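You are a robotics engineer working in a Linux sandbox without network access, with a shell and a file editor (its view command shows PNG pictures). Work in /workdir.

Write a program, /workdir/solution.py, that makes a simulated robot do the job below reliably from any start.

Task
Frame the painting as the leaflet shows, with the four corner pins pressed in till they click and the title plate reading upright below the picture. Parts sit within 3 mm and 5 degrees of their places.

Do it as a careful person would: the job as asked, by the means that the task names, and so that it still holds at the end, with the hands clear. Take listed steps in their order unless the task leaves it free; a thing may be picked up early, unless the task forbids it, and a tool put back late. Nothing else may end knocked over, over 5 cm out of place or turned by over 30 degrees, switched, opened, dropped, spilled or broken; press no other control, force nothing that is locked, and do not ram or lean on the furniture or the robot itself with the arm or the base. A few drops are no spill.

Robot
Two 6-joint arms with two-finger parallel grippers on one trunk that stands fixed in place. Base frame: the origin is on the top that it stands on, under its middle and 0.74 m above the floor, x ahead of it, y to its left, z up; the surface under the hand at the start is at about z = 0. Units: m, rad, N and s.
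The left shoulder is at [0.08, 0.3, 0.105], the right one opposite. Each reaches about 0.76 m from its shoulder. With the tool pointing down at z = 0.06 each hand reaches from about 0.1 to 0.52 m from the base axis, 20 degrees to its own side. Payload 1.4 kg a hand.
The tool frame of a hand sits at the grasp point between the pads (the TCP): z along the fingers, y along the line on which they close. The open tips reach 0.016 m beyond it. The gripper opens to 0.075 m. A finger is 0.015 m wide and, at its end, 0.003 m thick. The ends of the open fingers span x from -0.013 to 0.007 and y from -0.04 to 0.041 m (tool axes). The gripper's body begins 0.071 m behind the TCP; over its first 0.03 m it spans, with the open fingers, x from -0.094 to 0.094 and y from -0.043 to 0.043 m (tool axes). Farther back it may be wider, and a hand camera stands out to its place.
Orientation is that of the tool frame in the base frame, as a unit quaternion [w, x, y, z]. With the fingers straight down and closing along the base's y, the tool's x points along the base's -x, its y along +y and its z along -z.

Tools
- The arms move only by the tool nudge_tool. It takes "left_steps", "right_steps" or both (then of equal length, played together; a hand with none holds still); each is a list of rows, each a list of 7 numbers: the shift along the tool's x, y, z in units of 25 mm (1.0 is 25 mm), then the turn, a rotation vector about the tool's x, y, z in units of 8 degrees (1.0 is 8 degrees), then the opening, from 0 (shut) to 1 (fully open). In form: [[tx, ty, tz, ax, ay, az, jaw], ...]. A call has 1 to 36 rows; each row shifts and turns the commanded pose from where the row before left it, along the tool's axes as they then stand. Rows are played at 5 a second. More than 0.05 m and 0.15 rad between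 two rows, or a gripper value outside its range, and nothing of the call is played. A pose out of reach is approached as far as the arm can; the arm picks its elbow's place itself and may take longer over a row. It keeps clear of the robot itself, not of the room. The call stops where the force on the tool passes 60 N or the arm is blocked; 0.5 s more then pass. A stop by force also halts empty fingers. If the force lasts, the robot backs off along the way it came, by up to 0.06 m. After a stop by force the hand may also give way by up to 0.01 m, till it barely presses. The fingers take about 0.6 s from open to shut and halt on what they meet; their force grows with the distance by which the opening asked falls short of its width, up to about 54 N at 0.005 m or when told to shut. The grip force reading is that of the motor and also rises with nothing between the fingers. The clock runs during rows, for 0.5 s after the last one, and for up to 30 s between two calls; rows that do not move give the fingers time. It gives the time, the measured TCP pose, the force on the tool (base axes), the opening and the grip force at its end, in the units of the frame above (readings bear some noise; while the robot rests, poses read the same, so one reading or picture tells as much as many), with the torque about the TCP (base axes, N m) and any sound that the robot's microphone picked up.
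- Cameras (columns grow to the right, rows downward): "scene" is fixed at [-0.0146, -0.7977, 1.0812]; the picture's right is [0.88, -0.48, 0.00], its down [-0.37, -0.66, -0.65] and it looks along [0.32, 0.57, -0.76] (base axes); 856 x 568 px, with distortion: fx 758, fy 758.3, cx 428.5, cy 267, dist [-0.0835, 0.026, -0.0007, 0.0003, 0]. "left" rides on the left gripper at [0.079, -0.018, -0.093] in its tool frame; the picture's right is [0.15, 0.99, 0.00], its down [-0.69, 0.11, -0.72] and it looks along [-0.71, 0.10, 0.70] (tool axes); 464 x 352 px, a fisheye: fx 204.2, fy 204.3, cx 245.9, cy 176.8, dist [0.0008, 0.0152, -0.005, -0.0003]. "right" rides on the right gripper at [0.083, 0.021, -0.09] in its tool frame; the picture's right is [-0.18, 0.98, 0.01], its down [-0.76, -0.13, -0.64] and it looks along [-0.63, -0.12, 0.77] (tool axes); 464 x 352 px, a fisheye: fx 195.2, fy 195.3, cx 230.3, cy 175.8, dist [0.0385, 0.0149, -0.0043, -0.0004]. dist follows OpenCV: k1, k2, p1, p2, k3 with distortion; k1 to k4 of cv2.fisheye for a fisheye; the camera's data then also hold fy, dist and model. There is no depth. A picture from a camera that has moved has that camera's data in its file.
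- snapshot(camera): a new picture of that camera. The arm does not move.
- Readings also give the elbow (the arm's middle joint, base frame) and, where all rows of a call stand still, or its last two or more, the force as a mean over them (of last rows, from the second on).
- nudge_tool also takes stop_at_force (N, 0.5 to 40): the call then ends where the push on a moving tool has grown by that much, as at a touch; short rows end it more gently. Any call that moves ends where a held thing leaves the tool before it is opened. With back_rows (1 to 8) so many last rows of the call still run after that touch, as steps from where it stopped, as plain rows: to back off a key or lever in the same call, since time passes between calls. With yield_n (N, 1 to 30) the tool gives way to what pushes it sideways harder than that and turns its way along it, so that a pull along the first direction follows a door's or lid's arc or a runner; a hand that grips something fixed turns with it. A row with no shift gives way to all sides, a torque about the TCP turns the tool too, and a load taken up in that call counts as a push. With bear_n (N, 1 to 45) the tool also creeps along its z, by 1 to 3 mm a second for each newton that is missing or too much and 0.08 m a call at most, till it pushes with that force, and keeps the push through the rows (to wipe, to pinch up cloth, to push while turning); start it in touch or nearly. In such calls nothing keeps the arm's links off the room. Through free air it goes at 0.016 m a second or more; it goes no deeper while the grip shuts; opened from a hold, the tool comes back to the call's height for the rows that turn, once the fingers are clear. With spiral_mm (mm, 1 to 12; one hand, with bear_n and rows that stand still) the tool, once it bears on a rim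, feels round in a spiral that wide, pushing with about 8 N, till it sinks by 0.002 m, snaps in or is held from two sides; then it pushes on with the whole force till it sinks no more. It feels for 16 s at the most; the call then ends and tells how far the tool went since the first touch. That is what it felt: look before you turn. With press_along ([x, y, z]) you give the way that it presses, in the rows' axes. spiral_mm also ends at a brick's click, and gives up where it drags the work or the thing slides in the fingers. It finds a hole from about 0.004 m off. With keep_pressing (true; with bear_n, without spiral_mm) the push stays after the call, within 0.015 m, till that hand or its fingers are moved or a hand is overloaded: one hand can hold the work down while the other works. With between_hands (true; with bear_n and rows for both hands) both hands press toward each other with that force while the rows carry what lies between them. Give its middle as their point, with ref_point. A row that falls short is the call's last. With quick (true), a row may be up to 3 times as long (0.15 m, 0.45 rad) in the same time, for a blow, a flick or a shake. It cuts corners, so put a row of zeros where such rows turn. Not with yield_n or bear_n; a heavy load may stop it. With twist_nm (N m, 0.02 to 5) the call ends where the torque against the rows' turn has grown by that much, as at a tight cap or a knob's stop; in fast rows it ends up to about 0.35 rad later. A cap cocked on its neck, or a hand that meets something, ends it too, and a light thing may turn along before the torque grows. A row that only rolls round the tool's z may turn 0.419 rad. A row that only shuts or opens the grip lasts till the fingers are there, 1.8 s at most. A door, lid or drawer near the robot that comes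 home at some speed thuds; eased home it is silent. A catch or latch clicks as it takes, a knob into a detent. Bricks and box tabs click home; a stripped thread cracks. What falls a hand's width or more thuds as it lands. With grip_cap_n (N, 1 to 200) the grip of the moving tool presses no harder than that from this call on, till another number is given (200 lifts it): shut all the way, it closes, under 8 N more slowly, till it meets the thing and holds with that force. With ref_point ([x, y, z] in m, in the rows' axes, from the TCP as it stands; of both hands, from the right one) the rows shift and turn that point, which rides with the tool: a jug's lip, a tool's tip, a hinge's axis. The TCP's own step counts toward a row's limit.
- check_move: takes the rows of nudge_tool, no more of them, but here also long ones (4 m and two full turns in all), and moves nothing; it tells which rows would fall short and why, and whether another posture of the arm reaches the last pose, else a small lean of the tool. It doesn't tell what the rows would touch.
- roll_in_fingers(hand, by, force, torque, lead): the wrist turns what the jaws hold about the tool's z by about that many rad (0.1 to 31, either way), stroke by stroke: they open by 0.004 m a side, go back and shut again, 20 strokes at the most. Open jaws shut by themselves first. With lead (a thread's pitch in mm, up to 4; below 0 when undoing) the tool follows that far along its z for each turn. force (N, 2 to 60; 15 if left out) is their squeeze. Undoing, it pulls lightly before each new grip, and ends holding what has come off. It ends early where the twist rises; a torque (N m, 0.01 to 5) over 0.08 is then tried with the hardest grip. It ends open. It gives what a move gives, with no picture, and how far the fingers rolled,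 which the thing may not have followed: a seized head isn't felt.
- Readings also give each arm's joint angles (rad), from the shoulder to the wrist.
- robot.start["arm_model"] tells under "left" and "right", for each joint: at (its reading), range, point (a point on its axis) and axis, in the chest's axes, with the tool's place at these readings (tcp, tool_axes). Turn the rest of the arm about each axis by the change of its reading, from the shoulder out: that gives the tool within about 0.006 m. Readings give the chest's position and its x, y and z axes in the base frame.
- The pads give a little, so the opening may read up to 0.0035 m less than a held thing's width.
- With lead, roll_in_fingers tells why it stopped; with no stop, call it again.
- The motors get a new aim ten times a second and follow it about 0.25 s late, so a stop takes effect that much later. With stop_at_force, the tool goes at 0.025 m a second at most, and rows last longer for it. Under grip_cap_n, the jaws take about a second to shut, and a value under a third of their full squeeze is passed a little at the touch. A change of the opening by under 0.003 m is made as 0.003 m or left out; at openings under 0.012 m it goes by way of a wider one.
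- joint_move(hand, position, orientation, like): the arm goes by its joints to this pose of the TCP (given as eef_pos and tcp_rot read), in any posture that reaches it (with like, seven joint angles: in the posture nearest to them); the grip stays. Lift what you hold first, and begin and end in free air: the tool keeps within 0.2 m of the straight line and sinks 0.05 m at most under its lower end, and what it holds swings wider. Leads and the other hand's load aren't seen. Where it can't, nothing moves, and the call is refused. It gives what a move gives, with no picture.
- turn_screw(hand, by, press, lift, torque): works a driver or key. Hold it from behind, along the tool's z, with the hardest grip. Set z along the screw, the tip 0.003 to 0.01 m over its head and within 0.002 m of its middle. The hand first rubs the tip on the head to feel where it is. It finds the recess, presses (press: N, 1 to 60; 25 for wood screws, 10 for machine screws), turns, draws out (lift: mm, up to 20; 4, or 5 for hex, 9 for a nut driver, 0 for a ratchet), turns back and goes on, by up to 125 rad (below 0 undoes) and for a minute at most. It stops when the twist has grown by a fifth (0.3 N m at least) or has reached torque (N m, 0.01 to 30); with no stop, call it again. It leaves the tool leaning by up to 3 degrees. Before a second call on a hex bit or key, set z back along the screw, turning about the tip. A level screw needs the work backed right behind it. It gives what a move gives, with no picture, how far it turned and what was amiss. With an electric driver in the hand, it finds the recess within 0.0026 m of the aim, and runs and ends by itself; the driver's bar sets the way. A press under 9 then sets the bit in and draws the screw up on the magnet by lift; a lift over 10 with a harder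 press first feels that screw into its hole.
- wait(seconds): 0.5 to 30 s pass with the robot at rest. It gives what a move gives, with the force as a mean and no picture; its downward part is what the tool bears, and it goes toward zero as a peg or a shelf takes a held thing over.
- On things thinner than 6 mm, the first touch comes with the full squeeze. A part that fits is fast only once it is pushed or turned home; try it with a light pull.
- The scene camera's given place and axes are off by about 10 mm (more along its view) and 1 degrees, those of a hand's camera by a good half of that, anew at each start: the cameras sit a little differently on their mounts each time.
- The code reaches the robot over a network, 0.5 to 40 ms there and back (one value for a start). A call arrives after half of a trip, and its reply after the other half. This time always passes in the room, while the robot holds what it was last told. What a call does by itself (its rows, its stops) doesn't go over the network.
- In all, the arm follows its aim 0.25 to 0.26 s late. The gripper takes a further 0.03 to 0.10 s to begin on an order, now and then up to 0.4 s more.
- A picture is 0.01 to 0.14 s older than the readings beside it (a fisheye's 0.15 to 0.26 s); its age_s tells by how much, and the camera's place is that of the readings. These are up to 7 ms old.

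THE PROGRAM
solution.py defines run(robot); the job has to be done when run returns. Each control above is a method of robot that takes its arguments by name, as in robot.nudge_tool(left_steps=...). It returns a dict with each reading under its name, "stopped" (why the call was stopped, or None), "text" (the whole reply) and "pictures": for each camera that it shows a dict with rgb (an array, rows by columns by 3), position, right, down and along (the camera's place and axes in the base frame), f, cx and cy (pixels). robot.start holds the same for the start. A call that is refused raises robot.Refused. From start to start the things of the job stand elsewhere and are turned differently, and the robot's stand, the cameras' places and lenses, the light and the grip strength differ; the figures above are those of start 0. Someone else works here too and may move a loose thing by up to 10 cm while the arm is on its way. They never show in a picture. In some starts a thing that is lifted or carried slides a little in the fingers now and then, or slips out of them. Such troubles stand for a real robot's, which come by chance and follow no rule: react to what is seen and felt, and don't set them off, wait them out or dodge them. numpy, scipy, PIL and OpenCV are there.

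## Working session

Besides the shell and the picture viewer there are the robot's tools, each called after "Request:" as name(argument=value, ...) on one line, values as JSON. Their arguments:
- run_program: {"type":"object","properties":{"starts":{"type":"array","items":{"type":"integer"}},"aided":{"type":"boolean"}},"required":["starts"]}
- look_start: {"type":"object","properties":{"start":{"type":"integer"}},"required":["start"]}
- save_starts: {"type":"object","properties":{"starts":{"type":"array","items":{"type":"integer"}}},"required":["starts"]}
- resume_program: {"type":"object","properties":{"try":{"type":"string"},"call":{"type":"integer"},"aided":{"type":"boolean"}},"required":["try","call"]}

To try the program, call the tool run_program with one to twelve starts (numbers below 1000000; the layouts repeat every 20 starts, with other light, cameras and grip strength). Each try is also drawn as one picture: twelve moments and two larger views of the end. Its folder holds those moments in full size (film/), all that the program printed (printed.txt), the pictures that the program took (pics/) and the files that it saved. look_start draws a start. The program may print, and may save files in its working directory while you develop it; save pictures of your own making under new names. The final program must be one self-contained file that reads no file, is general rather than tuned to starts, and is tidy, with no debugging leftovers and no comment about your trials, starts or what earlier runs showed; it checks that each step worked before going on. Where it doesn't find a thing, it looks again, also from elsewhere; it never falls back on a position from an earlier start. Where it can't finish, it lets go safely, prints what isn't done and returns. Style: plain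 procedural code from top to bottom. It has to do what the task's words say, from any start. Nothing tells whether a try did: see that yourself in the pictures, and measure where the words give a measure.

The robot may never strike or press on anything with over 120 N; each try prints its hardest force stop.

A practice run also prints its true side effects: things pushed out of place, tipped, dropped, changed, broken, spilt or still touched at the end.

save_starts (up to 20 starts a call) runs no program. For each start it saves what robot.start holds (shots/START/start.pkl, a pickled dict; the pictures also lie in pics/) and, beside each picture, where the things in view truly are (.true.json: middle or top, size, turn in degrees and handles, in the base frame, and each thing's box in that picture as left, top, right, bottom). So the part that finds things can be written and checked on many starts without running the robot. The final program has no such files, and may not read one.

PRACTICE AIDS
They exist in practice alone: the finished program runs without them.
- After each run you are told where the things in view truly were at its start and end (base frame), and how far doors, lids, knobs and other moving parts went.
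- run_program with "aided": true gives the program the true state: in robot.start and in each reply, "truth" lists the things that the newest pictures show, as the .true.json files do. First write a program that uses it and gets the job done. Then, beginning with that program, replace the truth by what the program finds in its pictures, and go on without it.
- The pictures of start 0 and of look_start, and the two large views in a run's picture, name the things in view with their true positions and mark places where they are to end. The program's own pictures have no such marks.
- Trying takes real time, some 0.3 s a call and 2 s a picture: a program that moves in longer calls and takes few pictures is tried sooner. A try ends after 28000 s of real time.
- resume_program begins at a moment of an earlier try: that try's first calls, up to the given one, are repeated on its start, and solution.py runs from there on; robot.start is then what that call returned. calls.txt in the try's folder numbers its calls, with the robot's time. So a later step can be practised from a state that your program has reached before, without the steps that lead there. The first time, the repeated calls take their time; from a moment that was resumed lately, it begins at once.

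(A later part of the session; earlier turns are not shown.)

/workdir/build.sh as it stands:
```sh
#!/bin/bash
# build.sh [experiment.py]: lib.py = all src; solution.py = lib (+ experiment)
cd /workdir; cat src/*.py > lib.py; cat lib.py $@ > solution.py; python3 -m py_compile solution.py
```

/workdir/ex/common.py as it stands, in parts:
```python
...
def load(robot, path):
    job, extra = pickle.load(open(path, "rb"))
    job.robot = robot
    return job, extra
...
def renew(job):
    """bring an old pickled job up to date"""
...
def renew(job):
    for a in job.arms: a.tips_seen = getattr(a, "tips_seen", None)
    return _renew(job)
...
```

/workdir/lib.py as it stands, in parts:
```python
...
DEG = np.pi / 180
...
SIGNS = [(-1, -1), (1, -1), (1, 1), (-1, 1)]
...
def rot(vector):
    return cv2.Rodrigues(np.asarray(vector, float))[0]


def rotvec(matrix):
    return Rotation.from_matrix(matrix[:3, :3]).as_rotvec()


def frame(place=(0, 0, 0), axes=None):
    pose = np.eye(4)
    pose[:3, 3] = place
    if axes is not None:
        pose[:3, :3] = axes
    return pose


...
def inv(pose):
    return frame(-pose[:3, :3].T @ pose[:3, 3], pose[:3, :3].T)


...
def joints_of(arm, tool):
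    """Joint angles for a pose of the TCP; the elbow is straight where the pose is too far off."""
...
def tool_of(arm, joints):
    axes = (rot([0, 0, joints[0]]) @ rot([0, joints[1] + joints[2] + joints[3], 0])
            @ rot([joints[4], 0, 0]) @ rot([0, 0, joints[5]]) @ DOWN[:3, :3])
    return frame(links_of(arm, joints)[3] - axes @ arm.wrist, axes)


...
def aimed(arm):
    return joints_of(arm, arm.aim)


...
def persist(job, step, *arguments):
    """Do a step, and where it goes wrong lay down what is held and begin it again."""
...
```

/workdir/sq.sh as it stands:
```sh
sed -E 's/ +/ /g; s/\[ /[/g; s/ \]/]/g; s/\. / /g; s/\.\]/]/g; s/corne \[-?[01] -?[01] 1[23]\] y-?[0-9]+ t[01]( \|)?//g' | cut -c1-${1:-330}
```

```bash
cd /workdir && cat >> ex/common.py <<'EOF'
_play = play
LOGF = open("log.pkl", "wb")
def play(job, arm, path, jaw=None, **options):
    r = _play(job, arm, path, jaw, **options)
    pickle.dump((job.robot.n, arm.name, aimed(arm), arm.joints.copy(), arm.force.copy(), np.array(r[arm.name + "_wrist_force"]), np.array(r[arm.name + "_moment"]), [f.name for f in traceback.extract_stack()[-5:-1]]), LOGF); LOGF.flush()
    return r
EOF
cat > ex/p7.py <<'EOF'
CALL = 543
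def main(robot):
    job, _ = load(robot, "/workdir/runs/054_start28/m543.pkl"); renew(job)
    persist(job, set_pin, sorted(SIGNS)[1])
EOF
./build.sh ex/common.py ex/p7.py; cat ex/stair.py ex/servo.py | head -50
```

```text
def main(robot):
    job, _ = load(robot, "/workdir/runs/011_start2/job.pkl")
    L, R = job.arms
    q = joints_for(R, flat(.38, -.12, .08, .5) @ DOWN)
    travel(job, R, q)
    log = []
    for a in np.r_[np.arange(0, 3, .06), np.arange(3, 0, -.06), np.arange(0, 3, .06)]:
        play(job, R, [q + a * DEG]); log.append(np.r_[a, (R.joints - q) / DEG])
    np.save("log.npy", log)
CALL = 708
def main(robot):
    job = renew(load(robot, "/workdir/runs/040_start4/end.pkl")[0])
    arm = job.arms[1]
    for r, lean in ((.3, .1), (.42, .1), (.46, 0.05), (.45, .7), (.58, .7)):
        g = posture(arm, -.1, r, .06, lean, .5); h = hand_of(arm, g); say("posture", r, lean, g.round(2))
        for gain in (.5, .75, 1.0):
            for rep in range(2):
                travel(job, arm, joints_for(arm, frame(job.dice.normal(size=3) * .004) @ raised(h, .03)))
                for height in (0.02, 0.008): glide(job, arm, raised(h, height), 0.006)
                out = []
                for step in range(8):
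                    miss = h[:3, 3] - hand_now(arm)[:3, 3]; out.append(round(norm(miss[:2]) * 1000, 1))
                    shift(job, arm, np.r_[gain * miss[:2], np.clip(0.6 * (miss[2] + 0.0015), -0.0017, 0.002)], 0.003)
                a = hand_now(arm)[:3, 3]; shift(job, arm, -UP * .005, .0015)
                say("  gain", gain, out, "z", round(miss[2] * 1000, 1), "descent", ((hand_now(arm)[:3, 3] - a) * 1000).round(1))
                rise(job, arm)
```

Request:
resume_program(try="054_start28", call=543, aided=true)

```text
start 28: the program ran to its end; ended at 2575 s after 854 calls; force stops 1, the hardest at 60 N; side effects: none; picture: runs/055_start28/film.png
truly, at the start (base frame, m): drilled frame rail middle [0.438, 0.261, 0.007], turned 166.0 degrees; long frame rail middle [0.42, 0.204, 0.007], turned 174.0 degrees; short frame rail middle [0.379, -0.212, 0.007], turned 174.0 degrees; short frame rail middle [0.404, -0.303, 0.007], turned -177.0 degrees; title plate middle [0.505, 0.346, 0.006], turned 128.0 degrees; corner pin middle [0.282, -0.404, 0.006], turned 31.0 degrees; corner pin middle [0.456, -0.176, 0.006], turned 91.0 degrees; corner pin middle [0.207, -0.232, 0.003], turned 48.0 degrees; corner pin middle [0.421, -0.476, 0.003], turned -72.0 degrees; framing board middle [0.399, -0.009, 0.011], turned -96.0 degrees; mounted painting middle [0.399, -0.009, 0.005], turned -96.0 degrees; framing leaflet middle [0.661, -0.035, 0.119], turned -96.0 degrees
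truly, at the end (base frame, m): drilled frame rail middle [0.379, -0.001, 0.015], turned 73.0 degrees; long frame rail middle [0.562, -0.057, 0.015], turned 73.0 degrees; short frame rail middle [0.507, 0.089, 0.016], turned 163.0 degrees; short frame rail middle [0.434, -0.147, 0.015], turned 163.0 degrees; title plate middle [0.577, 0.325, 0.006], turned 125.0 degrees; corner pin middle [0.416, 0.117, 0.02], turned -150.0 degrees; corner pin middle [0.599, 0.059, 0.026], turned 107.0 degrees; corner pin middle [0.207, -0.232, 0.003], turned 48.0 degrees; corner pin middle [-0.113, -0.658, 0.003], turned -73.0 degrees; mounted painting middle [0.47, -0.029, 0.005], turned -107.0 degrees; framing board middle [0.45, -0.023, 0.011], turned -99.0 degrees; framing leaflet middle [0.699, -0.054, 0.119], turned -96.0 degrees
```

```bash
cd /workdir && cat runs/055_start28/out.txt | bash sq.sh 420 | tail -32; cat > t61.py <<'EOF'
from lib import *
import pickle, sys
np.set_printoptions(precision=3, suppress=True, linewidth=200)
def readlog(d):
    f=open(d+"/log.pkl","rb"); L=[]
    while True:
        try: L.append(pickle.load(f))
        except EOFError: return L
def jac(arm,q):
    T=tool_of(arm,q); J=[]
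    for i in range(6):
        d=np.zeros(6); d[i]=1e-5; U=tool_of(arm,q+d)
        J.append(np.r_[(U-T)[:3,3], T[:3,:3]@rotvec(inv(T)@U)]/1e-5)
    return np.array(J).T
if __name__=="__main__":
    job,_=pickle.load(open("runs/054_start28/m543.pkl","rb"))
    L=readlog(sys.argv[1])
    import matplotlib; matplotlib.use("Agg")
EOF
python3 -c "import matplotlib" 
```

```text
 press left 0.87 [1.78 -1.38 8.43] [5.18 6.78 -0] [0.49 -0.3 -0.82] 0.0 T paint [-1 -1 -4]  corne [2 2 19] y35 t11
 seat corner pin 0.96 [-1.72 0.57 6.56] [-2.18 -3.39 0.01]
TROUBLE no hand can press on the corner pin
=== MARK set_pin call 1323 t 2441.6 real 1951 cpu 56
 press left 0.82 [2.42 -0.21 8.82] [0.81 8.84 -0] [0.55 -0.17 -0.82] 0.0 T paint [-2 -1 -4]  corne [1 3 19] y32 t10
 seat corner pin 0.95 [-1.4 0.43 6.47] [-0.32 -2.58 -0]
TROUBLE no hand can press on the corner pin
=== MARK set_pin call 1349 t 2490.6 real 1977 cpu 57
 press left 0.88 [1.83 -1.23 8.42] [4.58 7.01 -0] [0.48 -0.31 -0.82] 0.0 T paint [-1 -2 -3]  corne [0 1 19] y30 t10
 seat corner pin 0.93 [-1.69 0.49 6.68] [-1.48 -4.58 0]
TROUBLE no hand can press on the corner pin
=== MARK set_pin call 1371 t 2529.7 real 1997 cpu 59
 press left 0.84 [1.8 -0.1 8.12] [0.29 6.91 -0] [0.55 -0.17 -0.82] 0.0 T paint [-3 -2 -6]  corne [1 3 19] y34 t10
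 seat corner pin 0.95 [-1.97 0.54 6.3] [-0.37 -4.61 0.01]
TROUBLE no hand can press on the corner pin
=== MARK set_pin call 1397 t 2575.2 real 2021 cpu 61
Traceback (most recent call last):
 File "solution.py", line 2478, in run
 main(Counting(robot, globals().get("CALL", 0)))
 ~~~~^^^^^^^^^^^^^^^^^^^^^^^^^^^^^^^^^^^^^^^^^^^
 File "solution.py", line 2509, in main
 persist(job, set_pin, sorted(SIGNS)[1])
 ~~~~~~~^^^^^^^^^^^^^^^^^^^^^^^^^^^^^^^^
 File "solution.py", line 2338, in persist
 return step(job, *arguments)
 File "solution.py", line 2298, in set_pin
 press(job, part, 0.0 if straight else 2 * HEAD[0][0] * job.scale, force)
 ~~~~~^^^^^^^^^^^^^^^^^^^^^^^^^^^^^^^^^^^^^^^^^^^^^^^^^^^^^^^^^^^^^^^^^^^
 File "solution.py", line 2250, in press
 raise Trouble(f"no hand can press on the {part.name}")
<run_path>.Trouble: no hand can press on the corner pin
Traceback (most recent call last):
  File "<string>", line 1, in <module>
    import matplotlib
ModuleNotFoundError: No module named 'matplotlib'
```

```bash
cd /workdir && cat runs/055_start28/out.txt | bash sq.sh 400 | head -26; sed -i '/^if __name__/,$d' t61.py; cat > t62.py <<'EOF'
from t61 import *
job,_=pickle.load(open("runs/054_start28/m543.pkl","rb"))
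L=readlog(sys.argv[1])
for arm in job.arms:
    D=[];T=[]
    for n,name,aim,q,fm,f,m,st in L:
        if name!=arm.name: continue
        J=jac(arm,q); D.append(aim-q); T.append(-J.T@np.r_[fm,m])
    if len(D)<10: continue
    D=np.array(D);T=np.array(T)
    print(arm.name,len(D))
    for i in range(6):
        A=np.c_[D[:,i],np.ones(len(D))]; k,res=np.linalg.lstsq(A,T[:,i],rcond=None)[:2]
        print(i,"K",k.round(2),"rms",np.sqrt(res/len(D)).round(3),"range d",np.percentile(D[:,i],[1,25,50,75,99])/DEG)
EOF
python3 t62.py runs/055_start28
```

```text
plan corner pin [0.05 -0.208 -0.005] (5.9, False)
take corner pin left score 0.92 [-0.69 -1.55 0.03] [-0 0.06 -0.01] cost 5.9 [0 -0 -1]
 down [-0.91 0.18 -0.86] [0.1 -0.2 -0.03] 2 opening 0.0142 0.0151 [-0.17 -0.04 -0.26] [0.19 0.04 0.09]
 in hand 0.86 [-0.22 0.28 -0.36] [0.01 0.32 0.08] 0.0142
 not at its place corner pin 0.54
 creep [8.5 -5.6 -0] 3.4
plan corner pin [-0.374 -0.235 -0.005] (4.5, True)
 not at its place corner pin 0.51
 not at its place corner pin 0.49
 creep [7.2 -4.5 0] 3.8
take corner pin left score 0.83 [-23.05 -0.04 -16.84] [-2.41 -0.19 3.24] cost 4.5 [-0.5 0.31 -0.81]
 down [-0.53 0.03 1.39] [0.4 0.06 0] 0 opening 0.0143 0.0151 [-0.73 0.27 0.94] [0.37 0.01 -0.02]
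 in hand 0.85 [-0.18 0.05 -0.64] [-0.04 0.92 0.24] 0.0142
 view left True [[-0.1, 0.4, 1.1]] [-7 -11 2] view right True [[0.7, 0.5, 0.3]] [10 -15 10] sight 0.89 [1.41 1.5 32.75] [0.14 -0.63 -0.23] change [-0.33 -0.07 -3.07] [-0 0.73 0.06]
 dip 7 [-0.2 0.3 2.1] 0.2 2 ->[-1.3 0.4 -0.5] 2[0.6 0.2 -2.2] 2[-0.4 0 -6] 3[-0.3 0.7 -6.1] 4[0.4 2 -6.7] 5[1.2 3 -6.6] 6 T paint [1 -1 -3] corne [1 0 27] y34 t1
 T paint [1 -1 -3] corne [-2 -3 26] y37 t24
 press left 0.8 [-2.39 -4.86 10.08] [18.43 -9.05 0] [0.21 0.15 -0.97] 0.0157[2 6 1] 4[1 6 -3] 6[1 6 -5] 8[0 11 -5] 10[-2 13 -8] 12[-3 14 -8] 13[-4 17 -9] 15[-6 20 -10] 18[-6 22 -10] 19[-8 25 -11] 21[-9 27 -12] 23[-10 27 -15] 25[-11 29 -17] 26[-12 29 -20] 26[-13 32 -20] 28[-14 35 -21] 29 T paint [35 11 -3]  corne [-0 2 18] y35 t9
TROUBLE the painting is out of sight
=== MARK set_pin call 660 t 1336.6 real 969 cpu 26
 press left 0.84 [-1.56 -0.43 9.55] [1.61 -5.8 -0] [0.2 -0.28 -0.94] 0.0 ! 673 {'left hand out of reach, approached as far as the arm can': "row 5 (row 5: the arm can't take that pose from this posture; short by 0.004 m and 0.0 rad)"} None
 T paint [0 -2 -3] corne [-0 4 18] y30 t7
 seat corner pin 0.93 [-1.06 -0.99 4.75] [2.82 -2.64 0.02]
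 press left 0.87 [0.01 1.85 4.01] [-2.57 -7.82 -134.82] [0.54 0.19 -0.82] 0.0[0 2 -2] 4[-1 4 -2] 5[-2 8 -4] 3[-1 9 -8] 3[-2 11 -10] 5[-1 14 -12] 6[-2 16 -15] 7[-1 16 -16] 6[-2 18 -18] 9[-2 19 -20] 9[0 21 -22] 9[-2 21 -24] 15[-2 21 -24] 18[-2 22 -25] 21[-2 26 -26] 22[-2 29 -26] 23[0 35 -30] 19[0 34 -32] 22 T paint [3 1 -4] corne [-3 4 13] y-42 t0 | corne [3 5 18] y34 t7
 seat corner pin 0.93 [-0.46 -1.01 5.15] [3.88 -0.92 -0.01]
 press left 0.87 [0.04 2.2 5.13] [-6.14 -12.04 -134.32] [0.31 -0.48 -0.82] 0.0141[2 -1 0] 6[3 -1 -1] 8[3 0 -3] 11[5 1 -3] 13[5 2 -3] 17[6 1 -5] 20[7 2 -5] 23[8 4 -7] 24[10 6 -9] 25[11 8 -12] 26[12 10 -14] 27[13 12 -16] 27[16 15 -17] 29[17 17 -19] 29[18 20 -20] 30[21 27 -21] 28[21 28 -22] 30[23 31 -23] 32 T paint [26 -22 -5] corne [5 6 18] y35 t8
TROUBLE the painting is out of sight
left 648
0 K [2.22 0.04] rms [0.563] range d [-0.412  0.154  0.773  1.703  2.363]
1 K [156.93   4.62] rms [4.038] range d [-5.414 -0.941 -0.286  0.652  3.786]
2 K [-8.52  2.72] rms [3.133] range d [-0.515  1.038  2.74   4.211 14.725]
3 K [5.24 0.61] rms [1.053] range d [-9.857 -4.829 -2.094 -1.086  3.843]
4 K [11.46  0.05] rms [0.152] range d [-5.529 -0.923 -0.458  0.234  3.739]
5 K [1.1  0.02] rms [0.106] range d [-2.963 -1.573 -0.744 -0.131  0.794]
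right 87
0 K [ 6.72 -0.31] rms [0.039] range d [1.841 2.012 2.012 2.012 2.971]
1 K [ 1.08 -0.17] rms [0.123] range d [-3.087 -2.686 -2.686 -2.686 -0.584]
2 K [-6.75 -0.39] rms [0.224] range d [-3.637 -3.621 -3.621 -3.621 -2.98 ]
3 K [43.43 -2.  ] rms [0.124] range d [2.053 3.028 3.028 3.028 3.028]
4 K [-0.38 -0.04] rms [0.032] range d [-3.985  0.809  0.809  0.809  0.923]
5 K [4.96 0.05] rms [0.024] range d [-1.162  0.045  0.045  0.045  0.217]
```

```bash
cd /workdir && cat > t63.py <<'EOF'
from t61 import *
job,_=pickle.load(open("runs/054_start28/m543.pkl","rb"))
L=readlog(sys.argv[1]); a,b=int(sys.argv[2]),int(sys.argv[3])
np.set_printoptions(precision=1)
for n,name,aim,q,fm,f,m,st in L:
    if a<=n<=b and (len(sys.argv)<5 or sys.argv[4] in st):
        arm=[x for x in job.arms if x.name==name][0]; J=jac(arm,q)
        print(n,name[0],st[-2][:6],st[-1][:5],(aim-q)/DEG,-J.T@np.r_[fm,m],(tool_of(arm,aim)-tool_of(arm,q))[:3,3]*1000,fm)
EOF
python3 t63.py runs/055_start28 544 660 | bash sq.sh 160 | awk 'NR<8 || NR>50'
```

```text
544 l travel follo [0.8 -0.8 0.6 0.2 -0.7 -0.2] [0.2 0.1 1 0.8 0.1 0.1] [-4.2 0 0.3] [3 0.9 1.3]
545 r go_and follo [3 -0.6 -3 2.1 -4 -1.2] [0.1 -0.5 -1.7 -1.3 -0 -0.1] [-1.9 9.6 15.9] [-2.7 -4.4 -0.8]
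546 r follow set_j [3 -0.5 -3 2.1 -4 -1.2] [0 -0.1 -0.2 -0.1 0 -0] [-2 9.5 15.3] [-0.1 -0.3 -0.4]
548 r travel follo [1.8 -3.1 -3.1 3 0.9 0.2] [-0.1 -0.3 0.2 0.4 -0.1 0.1] [1 11.8 26.9] [1.7 -0.2 -0.9]
549 l travel follo [-0.4 -0.6 1.4 -1.3 0.6 0.8] [-0 -0.7 -1.9 -1.4 0 0.1] [-1.3 0.2 -2.5] [-1.9 5.7 -1.2]
550 l follow set_j [-0.4 -0.6 1.5 -1.1 0.6 0.8] [-0 -0.4 -1.3 -1 0 0.1] [-1.8 1.6 -2.8] [-1.4 4.2 -0.6]
552 l take set_j [-0.4 -0.7 1.6 -1.1 0.6 0.8] [-0.1 -0.7 -1.9 -1.4 0 0.1] [-2 2 -2.5] [-1.7 5.8 -1.3]
604 l dip shift [0.1 -0.3 1.3 -1.8 -0.7 -0.7] [0 0.9 0.6 0.2 0.1 -0.1] [-1 -0.6 -0.3] [-0.2 -0.1 2.2]
605 l dip shift [0.2 -0.2 1 -1.3 -0.6 -0.6] [-0.2 1 0.8 0.3 0 -0] [-0.7 0.6 -1] [-0 0.5 2.4]
606 l dip shift [0.1 -0.3 0.9 -1.2 -0.7 -0.6] [-0.2 1.1 0.7 0.2 0 -0.1] [-0.7 -0.1 0.2] [-0.5 0.4 2.6]
607 l dip shift [0.1 -0.1 1 -1.4 -0.6 -0.6] [-0.1 1.6 1 0.3 0.1 -0.1] [-1.4 -0.2 -2.1] [-1 0.6 3.8]
608 l dip shift [0.1 0 1 -0.9 -0.5 -0.6] [-0.3 2.2 1.3 0.3 0.1 -0.1] [-2.6 0.4 -4] [-1.5 1.2 5.2]
609 l dip shift [0.1 0.1 1.1 -0.4 -0.2 -0.6] [-0.2 2.5 1.5 0.4 0.2 -0.1] [-4.2 1.5 -6.6] [-1.7 1.1 6]
611 l dip ease_ [0.1 -0.3 1 -1 -0.4 -0.7] [-0.5 1.3 1.3 0.5 -0.1 -0] [-1.9 0.6 -0.8] [1 0.5 3]
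612 l let_go set_j [0.2 -0.3 1 -1 -0.4 -0.6] [-0.2 0.7 0.4 0.1 0 -0] [-1.6 1.5 -0.8] [-0.5 0.7 1.7]
613 l insert rise [0.2 -0.6 0.3 0.5 -0 -0.2] [0.1 -1.3 -1.1 -0.3 -0.1 0.1] [-2 2 1.8] [0 -0.1 -3]
615 r travel follo [2 -2.7 -3.7 3 0.8 0] [-0.1 -0.4 -0.1 0.3 -0 0.1] [3.6 11.2 27.8] [1.1 0 -1.6]
616 l travel follo [0.1 -1 2.2 -0.9 0.6 -0.7] [-1 -1.2 -2.3 -1.9 0 -0.4] [-2.1 3.6 -1.2] [-6.3 5.1 -2.4]
617 l follow set_j [0.1 -1.3 2.7 -1.4 0.6 -0.6] [-0.9 -0.9 -2.1 -1.8 0.1 -0.4] [-2 3.6 -1.1] [-6.4 4.9 -1.9]
619 l press set_j [0.1 -1.2 2.1 -1.2 0.6 -0.6] [-0.3 -0.6 -0.8 -0.5 0.1 -0.1] [-0.9 2.8 1] [-1.5 1.3 -1.2]
620 l lower glide [0.2 -1.2 1.9 -1.9 0.7 -0.8] [0.4 -0.1 0.7 0.7 0.2 0.1] [2 2.3 2.3] [2.8 -2.2 -0.4]
621 l lower glide [0.2 -1 1.5 -1.5 0.7 -0.7] [0.7 0.6 1.8 1.5 0.1 0.3] [1.9 2.4 2.9] [5.4 -4.1 0.8]
622 l steer shift [0.2 -0.9 1.7 -1.7 0.7 -0.7] [0.4 0.6 1.4 1.1 0.1 0.2] [1.6 2.6 0.8] [4 -2.8 0.9]
623 l steer shift [0.2 -0.9 1.7 -1.7 0.7 -0.6] [0.7 0.6 1.4 1.1 0.2 0.2] [1.5 2.7 0.8] [3.6 -3.2 0.9]
624 l steer shift [0.2 -0.9 1.5 -1.4 0.7 -0.6] [0.5 0.2 1.3 1.1 0.2 0.2] [1.3 2.7 1.8] [4.3 -3.2 0.1]
625 l press set_j [0.3 -0.9 1.5 -1.5 0.6 -0.7] [-0.2 -0.1 -0.6 -0.5 0 -0.1] [1.8 3.2 1.5] [-2.1 1.4 0.1]
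626 l press shift [0.1 -0.8 1.6 -1.9 0.6 -0.5] [-0.7 -1.4 -2.6 -1.9 0.1 -0.3] [2.5 1.2 0.7] [-6.8 4.7 -2.1]
627 l press shift [0.1 -0.7 2.3 -2.8 0.6 -0.5] [0.4 1.7 0.4 -0.6 -0.1 -0.1] [2.3 0.7 -3.3] [-3.2 0.6 4.2]
628 l press shift [0.1 -0.6 2.3 -2.8 0.4 -0.5] [0.6 2.8 1.3 -0.3 -0.2 -0.1] [2.1 0.7 -3.7] [-2.6 -0.2 6.4]
629 l press shift [0.1 -0.5 2.3 -2.8 0.1 -0.5] [1 3.5 1.8 -0.2 -0.2 0] [1.4 0.2 -5.5] [-2.7 -1 8]
630 l press shift [0.2 -0.4 2.3 -1.9 -1 -0.5] [1.3 4.7 3 0.5 -0.4 0] [-2.6 0.6 -9] [-1.1 -2.5 10]
631 l press shift [0.2 -0.2 2 -1.4 -2.1 -0.5] [1.6 5.9 4.1 0.9 -0.5 0.1] [-4.5 -1.5 -10.7] [-0.2 -3.4 12.5]
632 l press shift [0.2 -0.1 2.5 -1.8 -2.5 -0.5] [1.3 6 3.1 -0 -0.7 -0] [-5.8 -1.9 -14.1] [-4 -1 13.1]
633 l press shift [0.3 0 2.5 -1.3 -3.5 -0.6] [1.3 6.9 3.7 0 -1 0] [-8.4 -2.2 -17.4] [-4.1 -1 15.2]
634 l press shift [0.2 0.1 2.6 -0.9 -4.4 -0.5] [2 8.5 4.7 0.2 -1.1 0] [-11.6 -3.9 -20.2] [-4.7 -2.2 18.4]
635 l press shift [0.3 0.2 2.8 -0.7 -5.1 -0.5] [1.5 8.9 4.6 -0 -1.3 -0.1] [-13.7 -3.6 -23.9] [-5.9 -0.7 19.5]
636 l press shift [0.3 0.3 3 -0.5 -5.9 -0.5] [1.7 9.9 5.4 0.2 -1.5 0.1] [-15.9 -4.4 -27.1] [-5.4 -1.2 21.5]
637 l press shift [0.3 0.6 2.8 0.1 -6.9 -0.5] [1.8 10.8 5.8 0.3 -1.7 0] [-18.5 -5.6 -30.2] [-6 -1.2 23.2]
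638 l press shift [0.4 0.6 2.9 -0.3 -7.2 -0.5] [2.3 11.6 6.2 0.3 -1.8 0] [-17.7 -5.8 -31.4] [-7.2 -1.8 25.1]
639 l press shift [0.4 0.5 3.3 -0.4 -7.9 -0.5] [2.5 11.8 6.2 0.2 -1.9 0] [-19.9 -6.4 -33.7] [-8 -1.9 25.6]
640 l press shift [0.4 0.5 3.2 -0.3 -8.3 -0.5] [2.2 12 6.2 0.1 -2 -0.1] [-20.6 -7.1 -34.5] [-8.1 -1.2 25.9]
641 l press shift [0.4 0.8 3.1 0.4 -9.3 -0.5] [2.1 12.8 6.6 0.2 -2.3 -0] [-23.3 -8.2 -38.1] [-8.4 -1.1 27.5]
642 l press shift [0.4 0.8 3.2 0.6 -10.1 -0.5] [2.1 13.2 6.8 0.3 -2.5 0] [-25.4 -8.5 -41.1] [-8.5 -0.9 28.6]
643 l press ease_ [0.2 -0.4 1.8 0 -1.7 -0.1] [2.4 4.3 3 0.8 -0.4 0.1] [-7.1 1.7 -9.6] [-1.4 -4.4 8.7]
644 l press ease_ [0.2 -1.1 2.1 -1.8 0.2 -0.6] [0.6 0.7 0.3 -0.1 -0 0] [-0.9 2.6 0.7] [-1.5 -0.7 1.6]
645 l press set_j [0.2 -1.1 2 -1.8 0.2 -0.6] [0.5 0.6 0.6 0.3 0.1 0.1] [-0.5 2.4 1.4] [0.7 -1.4 1.1]
646 l press rise [-0 -1.5 1.8 -0.7 0.1 0.1] [0.5 -0.7 0.3 0.6 0.3 0.1] [-3 2.3 4.3] [2.6 -2.1 -1.5]
648 r travel follo [2 -2.7 -3.6 3 0.8 0] [-0.1 -0.4 -0.2 0.3 -0 0.1] [3.2 11.4 27.3] [0.9 -0.1 -1.6]
649 l go_and follo [0 -1.6 2.6 -0.8 -0.6 0.4] [0.8 -0.9 -1.9 -1.6 0.1 -0.2] [-5.8 0.8 0.8] [-6.7 1.8 -2]
650 l follow set_j [0.1 -1.4 2.6 -0.8 -0.7 0.4] [0 -0.1 -0.1 -0.1 0 -0] [-5.8 0.9 -0] [-0.3 0.1 -0.1]
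652 r travel follo [2 -2.7 -3.6 3 0.8 0] [-0.1 -0.4 -0.1 0.3 -0 0.1] [3.2 11.4 27.3] [1.1 0.2 -1.4]
653 l go_and follo [0.2 -1.7 2.1 -1.4 -0.9 -0.9] [-0.9 0.6 2 1.8 -0.3 0.3] [-2.2 -0.2 6.4] [7.8 -1.6 1.9]
655 r travel follo [2 -2.7 -3.6 3 0.8 0] [-0.1 -0.3 -0.1 0.3 -0.1 0.1] [3.2 11.4 27.3] [1 0.3 -1.5]
656 l go_and follo [-0.1 -1.8 3.1 -1.1 0.6 0.4] [0.3 -0.5 -1.2 -1.1 -0 -0.1] [-5.3 3.6 -0.8] [-4.6 2 -1.3]
658 r travel follo [2 -2.7 -3.6 3 0.8 0] [-0.1 -0.4 -0.2 0.2 -0.1 0] [3.2 11.4 27.3] [0.9 0.1 -1.6]
659 l go_and follo [0.2 -2.5 3.5 -1.2 -0.5 -0.8] [-0.3 0.5 1.5 1.5 -0 0.2] [-6.4 2.7 3.1] [5.5 -2.3 1.4]
```

```bash
cd /workdir && cat > t62.py <<'EOF'
from t61 import *
from scipy.optimize import least_squares
job,_=pickle.load(open("runs/054_start28/m543.pkl","rb"))
L=readlog(sys.argv[1]); arm=job.arms[0]
import re
cuts=[544]+[int(x) for x in re.findall(r"! (\d+) \{.*(?:stopped|reach)",open(sys.argv[1]+"/out.txt").read())]+[9999]
print(cuts)
for a,b in zip(cuts,cuts[1:]):
    S=[x for x in L if x[1]==arm.name and a<x[0]<b]
    if len(S)<40 or max(x[4][2] for x in S)<15: continue
    A=[tool_of(arm,x[2]) for x in S]; Q=np.array([x[3] for x in S]); T=np.array([-jac(arm,x[3]).T@np.r_[x[4],x[6]] for x in S])
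    def D(p): E=frame(p[:3],rot(p[3:6])); return np.array([joints_of(arm,E@t) for t in A])-Q
    w=np.array([1,1,1,.25,.25,.25])
    r=least_squares(lambda p:((D(p)-T*p[6:12])*w).ravel(),np.zeros(12))
    print(a,b,len(S),"E",r.x[:3]*1000,r.x[3:6]/DEG,"K",1/r.x[6:12],"rms",(r.fun.reshape(-1,6)/w).std(0)/DEG, np.abs(T).max(0))
EOF
python3 t62.py runs/055_start28; python3 t63.py runs/055_start28 661 900 press | bash sq.sh 160 | grep "press shift" | awk 'NR%3==1'
```

```text
[544, 673, 9999]
544 673 95 E [ 1.324 -2.649  4.474] [-0.032  0.483  0.086] K [  426.867   474.127   307.704 -2554.732    14.151    89.178] rms [0.128 0.244 0.353 0.698 0.514 0.458] [ 2.454 13.243  6.84   2.336  2.501  0.397]
673 9999 551 E [ -0.764 -15.142  11.056] [0.291 0.292 0.775] K [ 261.98   388.638 4120.957   87.372   16.798   37.889] rms [0.822 0.818 2.54  2.834 0.656 0.933] [ 2.202 26.152 12.997  2.388  1.325  0.418]
693 l press shift [0.1 -0.4 0.6 -1.3 0.3 0.5] [0.6 2.1 2.3 1.3 0.1 -0.1] [2.9 -0.1 2] [4 -2.7 3.9]
696 l press shift [0.1 0.1 0.3 0.5 -0.4 0.5] [0.2 1.7 2 1.2 -0 -0] [-2.8 0.4 -3.1] [4 -1.7 2.9]
699 l press shift [-0.1 0.3 0.3 2.1 -0.9 0.5] [0.2 4 3.5 1.6 -0.2 -0.1] [-9.8 0.9 -8.7] [3.9 -1.8 7.4]
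702 l press shift [-0.1 0.8 0.6 2.4 -1.1 0.5] [-0 4.7 3.4 1.1 -0.3 0] [-12.8 1.7 -15.6] [1.5 -0.5 9.1]
705 l press shift [0.1 1.5 0.6 2.5 -2 0.4] [0.8 9.1 5.6 1.3 -0.6 0.1] [-14.2 1.9 -23.1] [-2.5 -0.5 17.8]
708 l press shift [0.1 1.9 1.1 3.6 -2.8 0.4] [0.9 11.9 6.6 1.2 -0.8 0.1] [-21.1 2.7 -32.5] [-6.3 0.8 23.3]
731 l press shift [-0 -0.6 1.2 -1.6 -0.4 0.6] [-0.7 2.2 2.8 1.7 -0.2 0.2] [0.6 -2.1 0.8] [6.5 -1.1 3.8]
734 l press shift [-0.2 0.2 1.3 -1.6 0.6 0.1] [-0.8 5.4 3.4 0.7 0.1 0.1] [0.2 0.1 -7.4] [-0.1 1.8 10.8]
737 l press shift [-0.3 1.2 1.3 -1.4 1.6 -0.2] [-1.7 10.2 5.5 0.6 0.3 -0] [-0.5 2.2 -16.7] [-4.4 5.1 20.4]
740 l press shift [-0.3 1.7 1.4 -0.4 2.8 -0.6] [-1.7 12.3 6 0.3 0.7 -0.2] [-4.1 6.9 -24.3] [-8.1 6.5 24.7]
743 l press shift [-0.3 1.9 1.4 1 3.9 -0.7] [-1.8 13.8 6.9 0.7 0.9 -0.2] [-8.7 11.4 -29.7] [-8.6 7 27.5]
746 l press shift [-0.2 2.3 1.2 3.2 5.1 -1.1] [-1.8 15.1 7.8 1.1 1.1 -0.3] [-14.8 17.7 -37.2] [-8.9 7 29.9]
749 l press shift [-0.1 2.6 1 6.4 5.9 -1.4] [-1.8 17 9.4 2.2 1.3 -0.2] [-24.5 24.1 -46.1] [-7.3 6.3 32.4]
804 l press shift [0 0.1 0.2 -0.5 0.3 -0.5] [-0.2 3.4 3.3 1.8 -0 0] [1.6 1.1 -1.5] [5.3 -1.9 5.8]
807 l press shift [-0 0.6 0 1.3 0.4 -0.5] [-0 3.1 2.4 1.1 0 -0.1] [-4.6 2.9 -8.5] [2 -0.9 5.3]
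810 l press shift [-0 0.9 -0 2.8 0.5 -0.5] [0.1 3.9 3.1 1.3 0.1 -0] [-9.6 5.7 -14.2] [2.4 -1.2 6.7]
813 l press shift [-0 1.2 0.1 3.4 0.5 -0.5] [-0 5.2 3.5 1.1 0 -0] [-13 6.9 -19.8] [0.3 -0.2 9.3]
816 l press shift [-0 1.7 0.3 3.5 0.5 -0.4] [0.1 10 6 1.7 0.1 -0] [-14.9 7.6 -26.6] [-2.7 0.8 17.7]
819 l press shift [0.1 2 0.2 4 0.5 -0.4] [-0.2 10.3 6.1 1.7 0.1 -0] [-16.3 9.3 -29.8] [-3.2 1.6 18.3]
843 l press shift [0.2 0.9 0.8 -1.1 0.3 -0.5] [0.6 6.7 4.1 1 0 -0] [0.9 2.8 -11.4] [-1.7 -0.4 12.4]
846 l press shift [0.3 2 0.7 -1.4 0 -0.5] [0.6 11.8 6 0.6 -0.1 0.1] [1.4 3.4 -20.8] [-8.4 2.5 22.3]
849 l press shift [0.3 2.3 1.3 -2.5 -0.1 -0.4] [0.9 14.9 6.3 -0.3 -0.2 0.1] [1.3 2.7 -25.6] [-16.5 5 28.9]
852 l press shift [0.4 2.6 1.3 -2.4 -0.9 0.2] [0.7 16.2 7.1 -0 -0.4 0.1] [-0.4 1.7 -28.5] [-16.4 5.3 31.6]
855 l press shift [0.5 3.1 1.5 -2.7 -1.3 0.1] [1.3 22.8 11 1.1 -0.4 0.1] [-1.6 2.2 -34.5] [-18.4 5.2 43.9]
879 l press shift [0.3 -0.3 0.9 -1 0.3 0] [0.1 2.4 2.3 1.3 0 0.1] [1.8 3.4 -1.2] [4 -1.6 4]
882 l press shift [0.3 0.1 0.9 0.7 0.3 -0] [0.1 3 2 0.7 0 0] [-4.3 5.7 -8.2] [0.4 -0.3 5.3]
885 l press shift [0.4 0.1 1 2.1 0.3 -0.2] [0.1 4.1 3.2 1.4 0 0.1] [-9.5 9.1 -12.2] [2.7 -1.2 7.1]
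888 l press shift [0.4 0.2 1.2 3.1 0.4 -0.2] [0 5.3 3.6 1.3 0 0] [-13.9 10.7 -16.7] [1 -0.4 9.3]
891 l press shift [0.5 1 1.4 3 0.4 -0.3] [0.2 10.9 6.2 1.4 0.1 0] [-14.9 12.3 -25.6] [-4.6 1.6 19.5]
894 l press shift [0.4 1.1 1.9 2.7 0.5 -0.3] [-0.1 11.8 6 1 0.1 0.1] [-16.4 13.2 -28.8] [-8.2 3.7 21.3]
```

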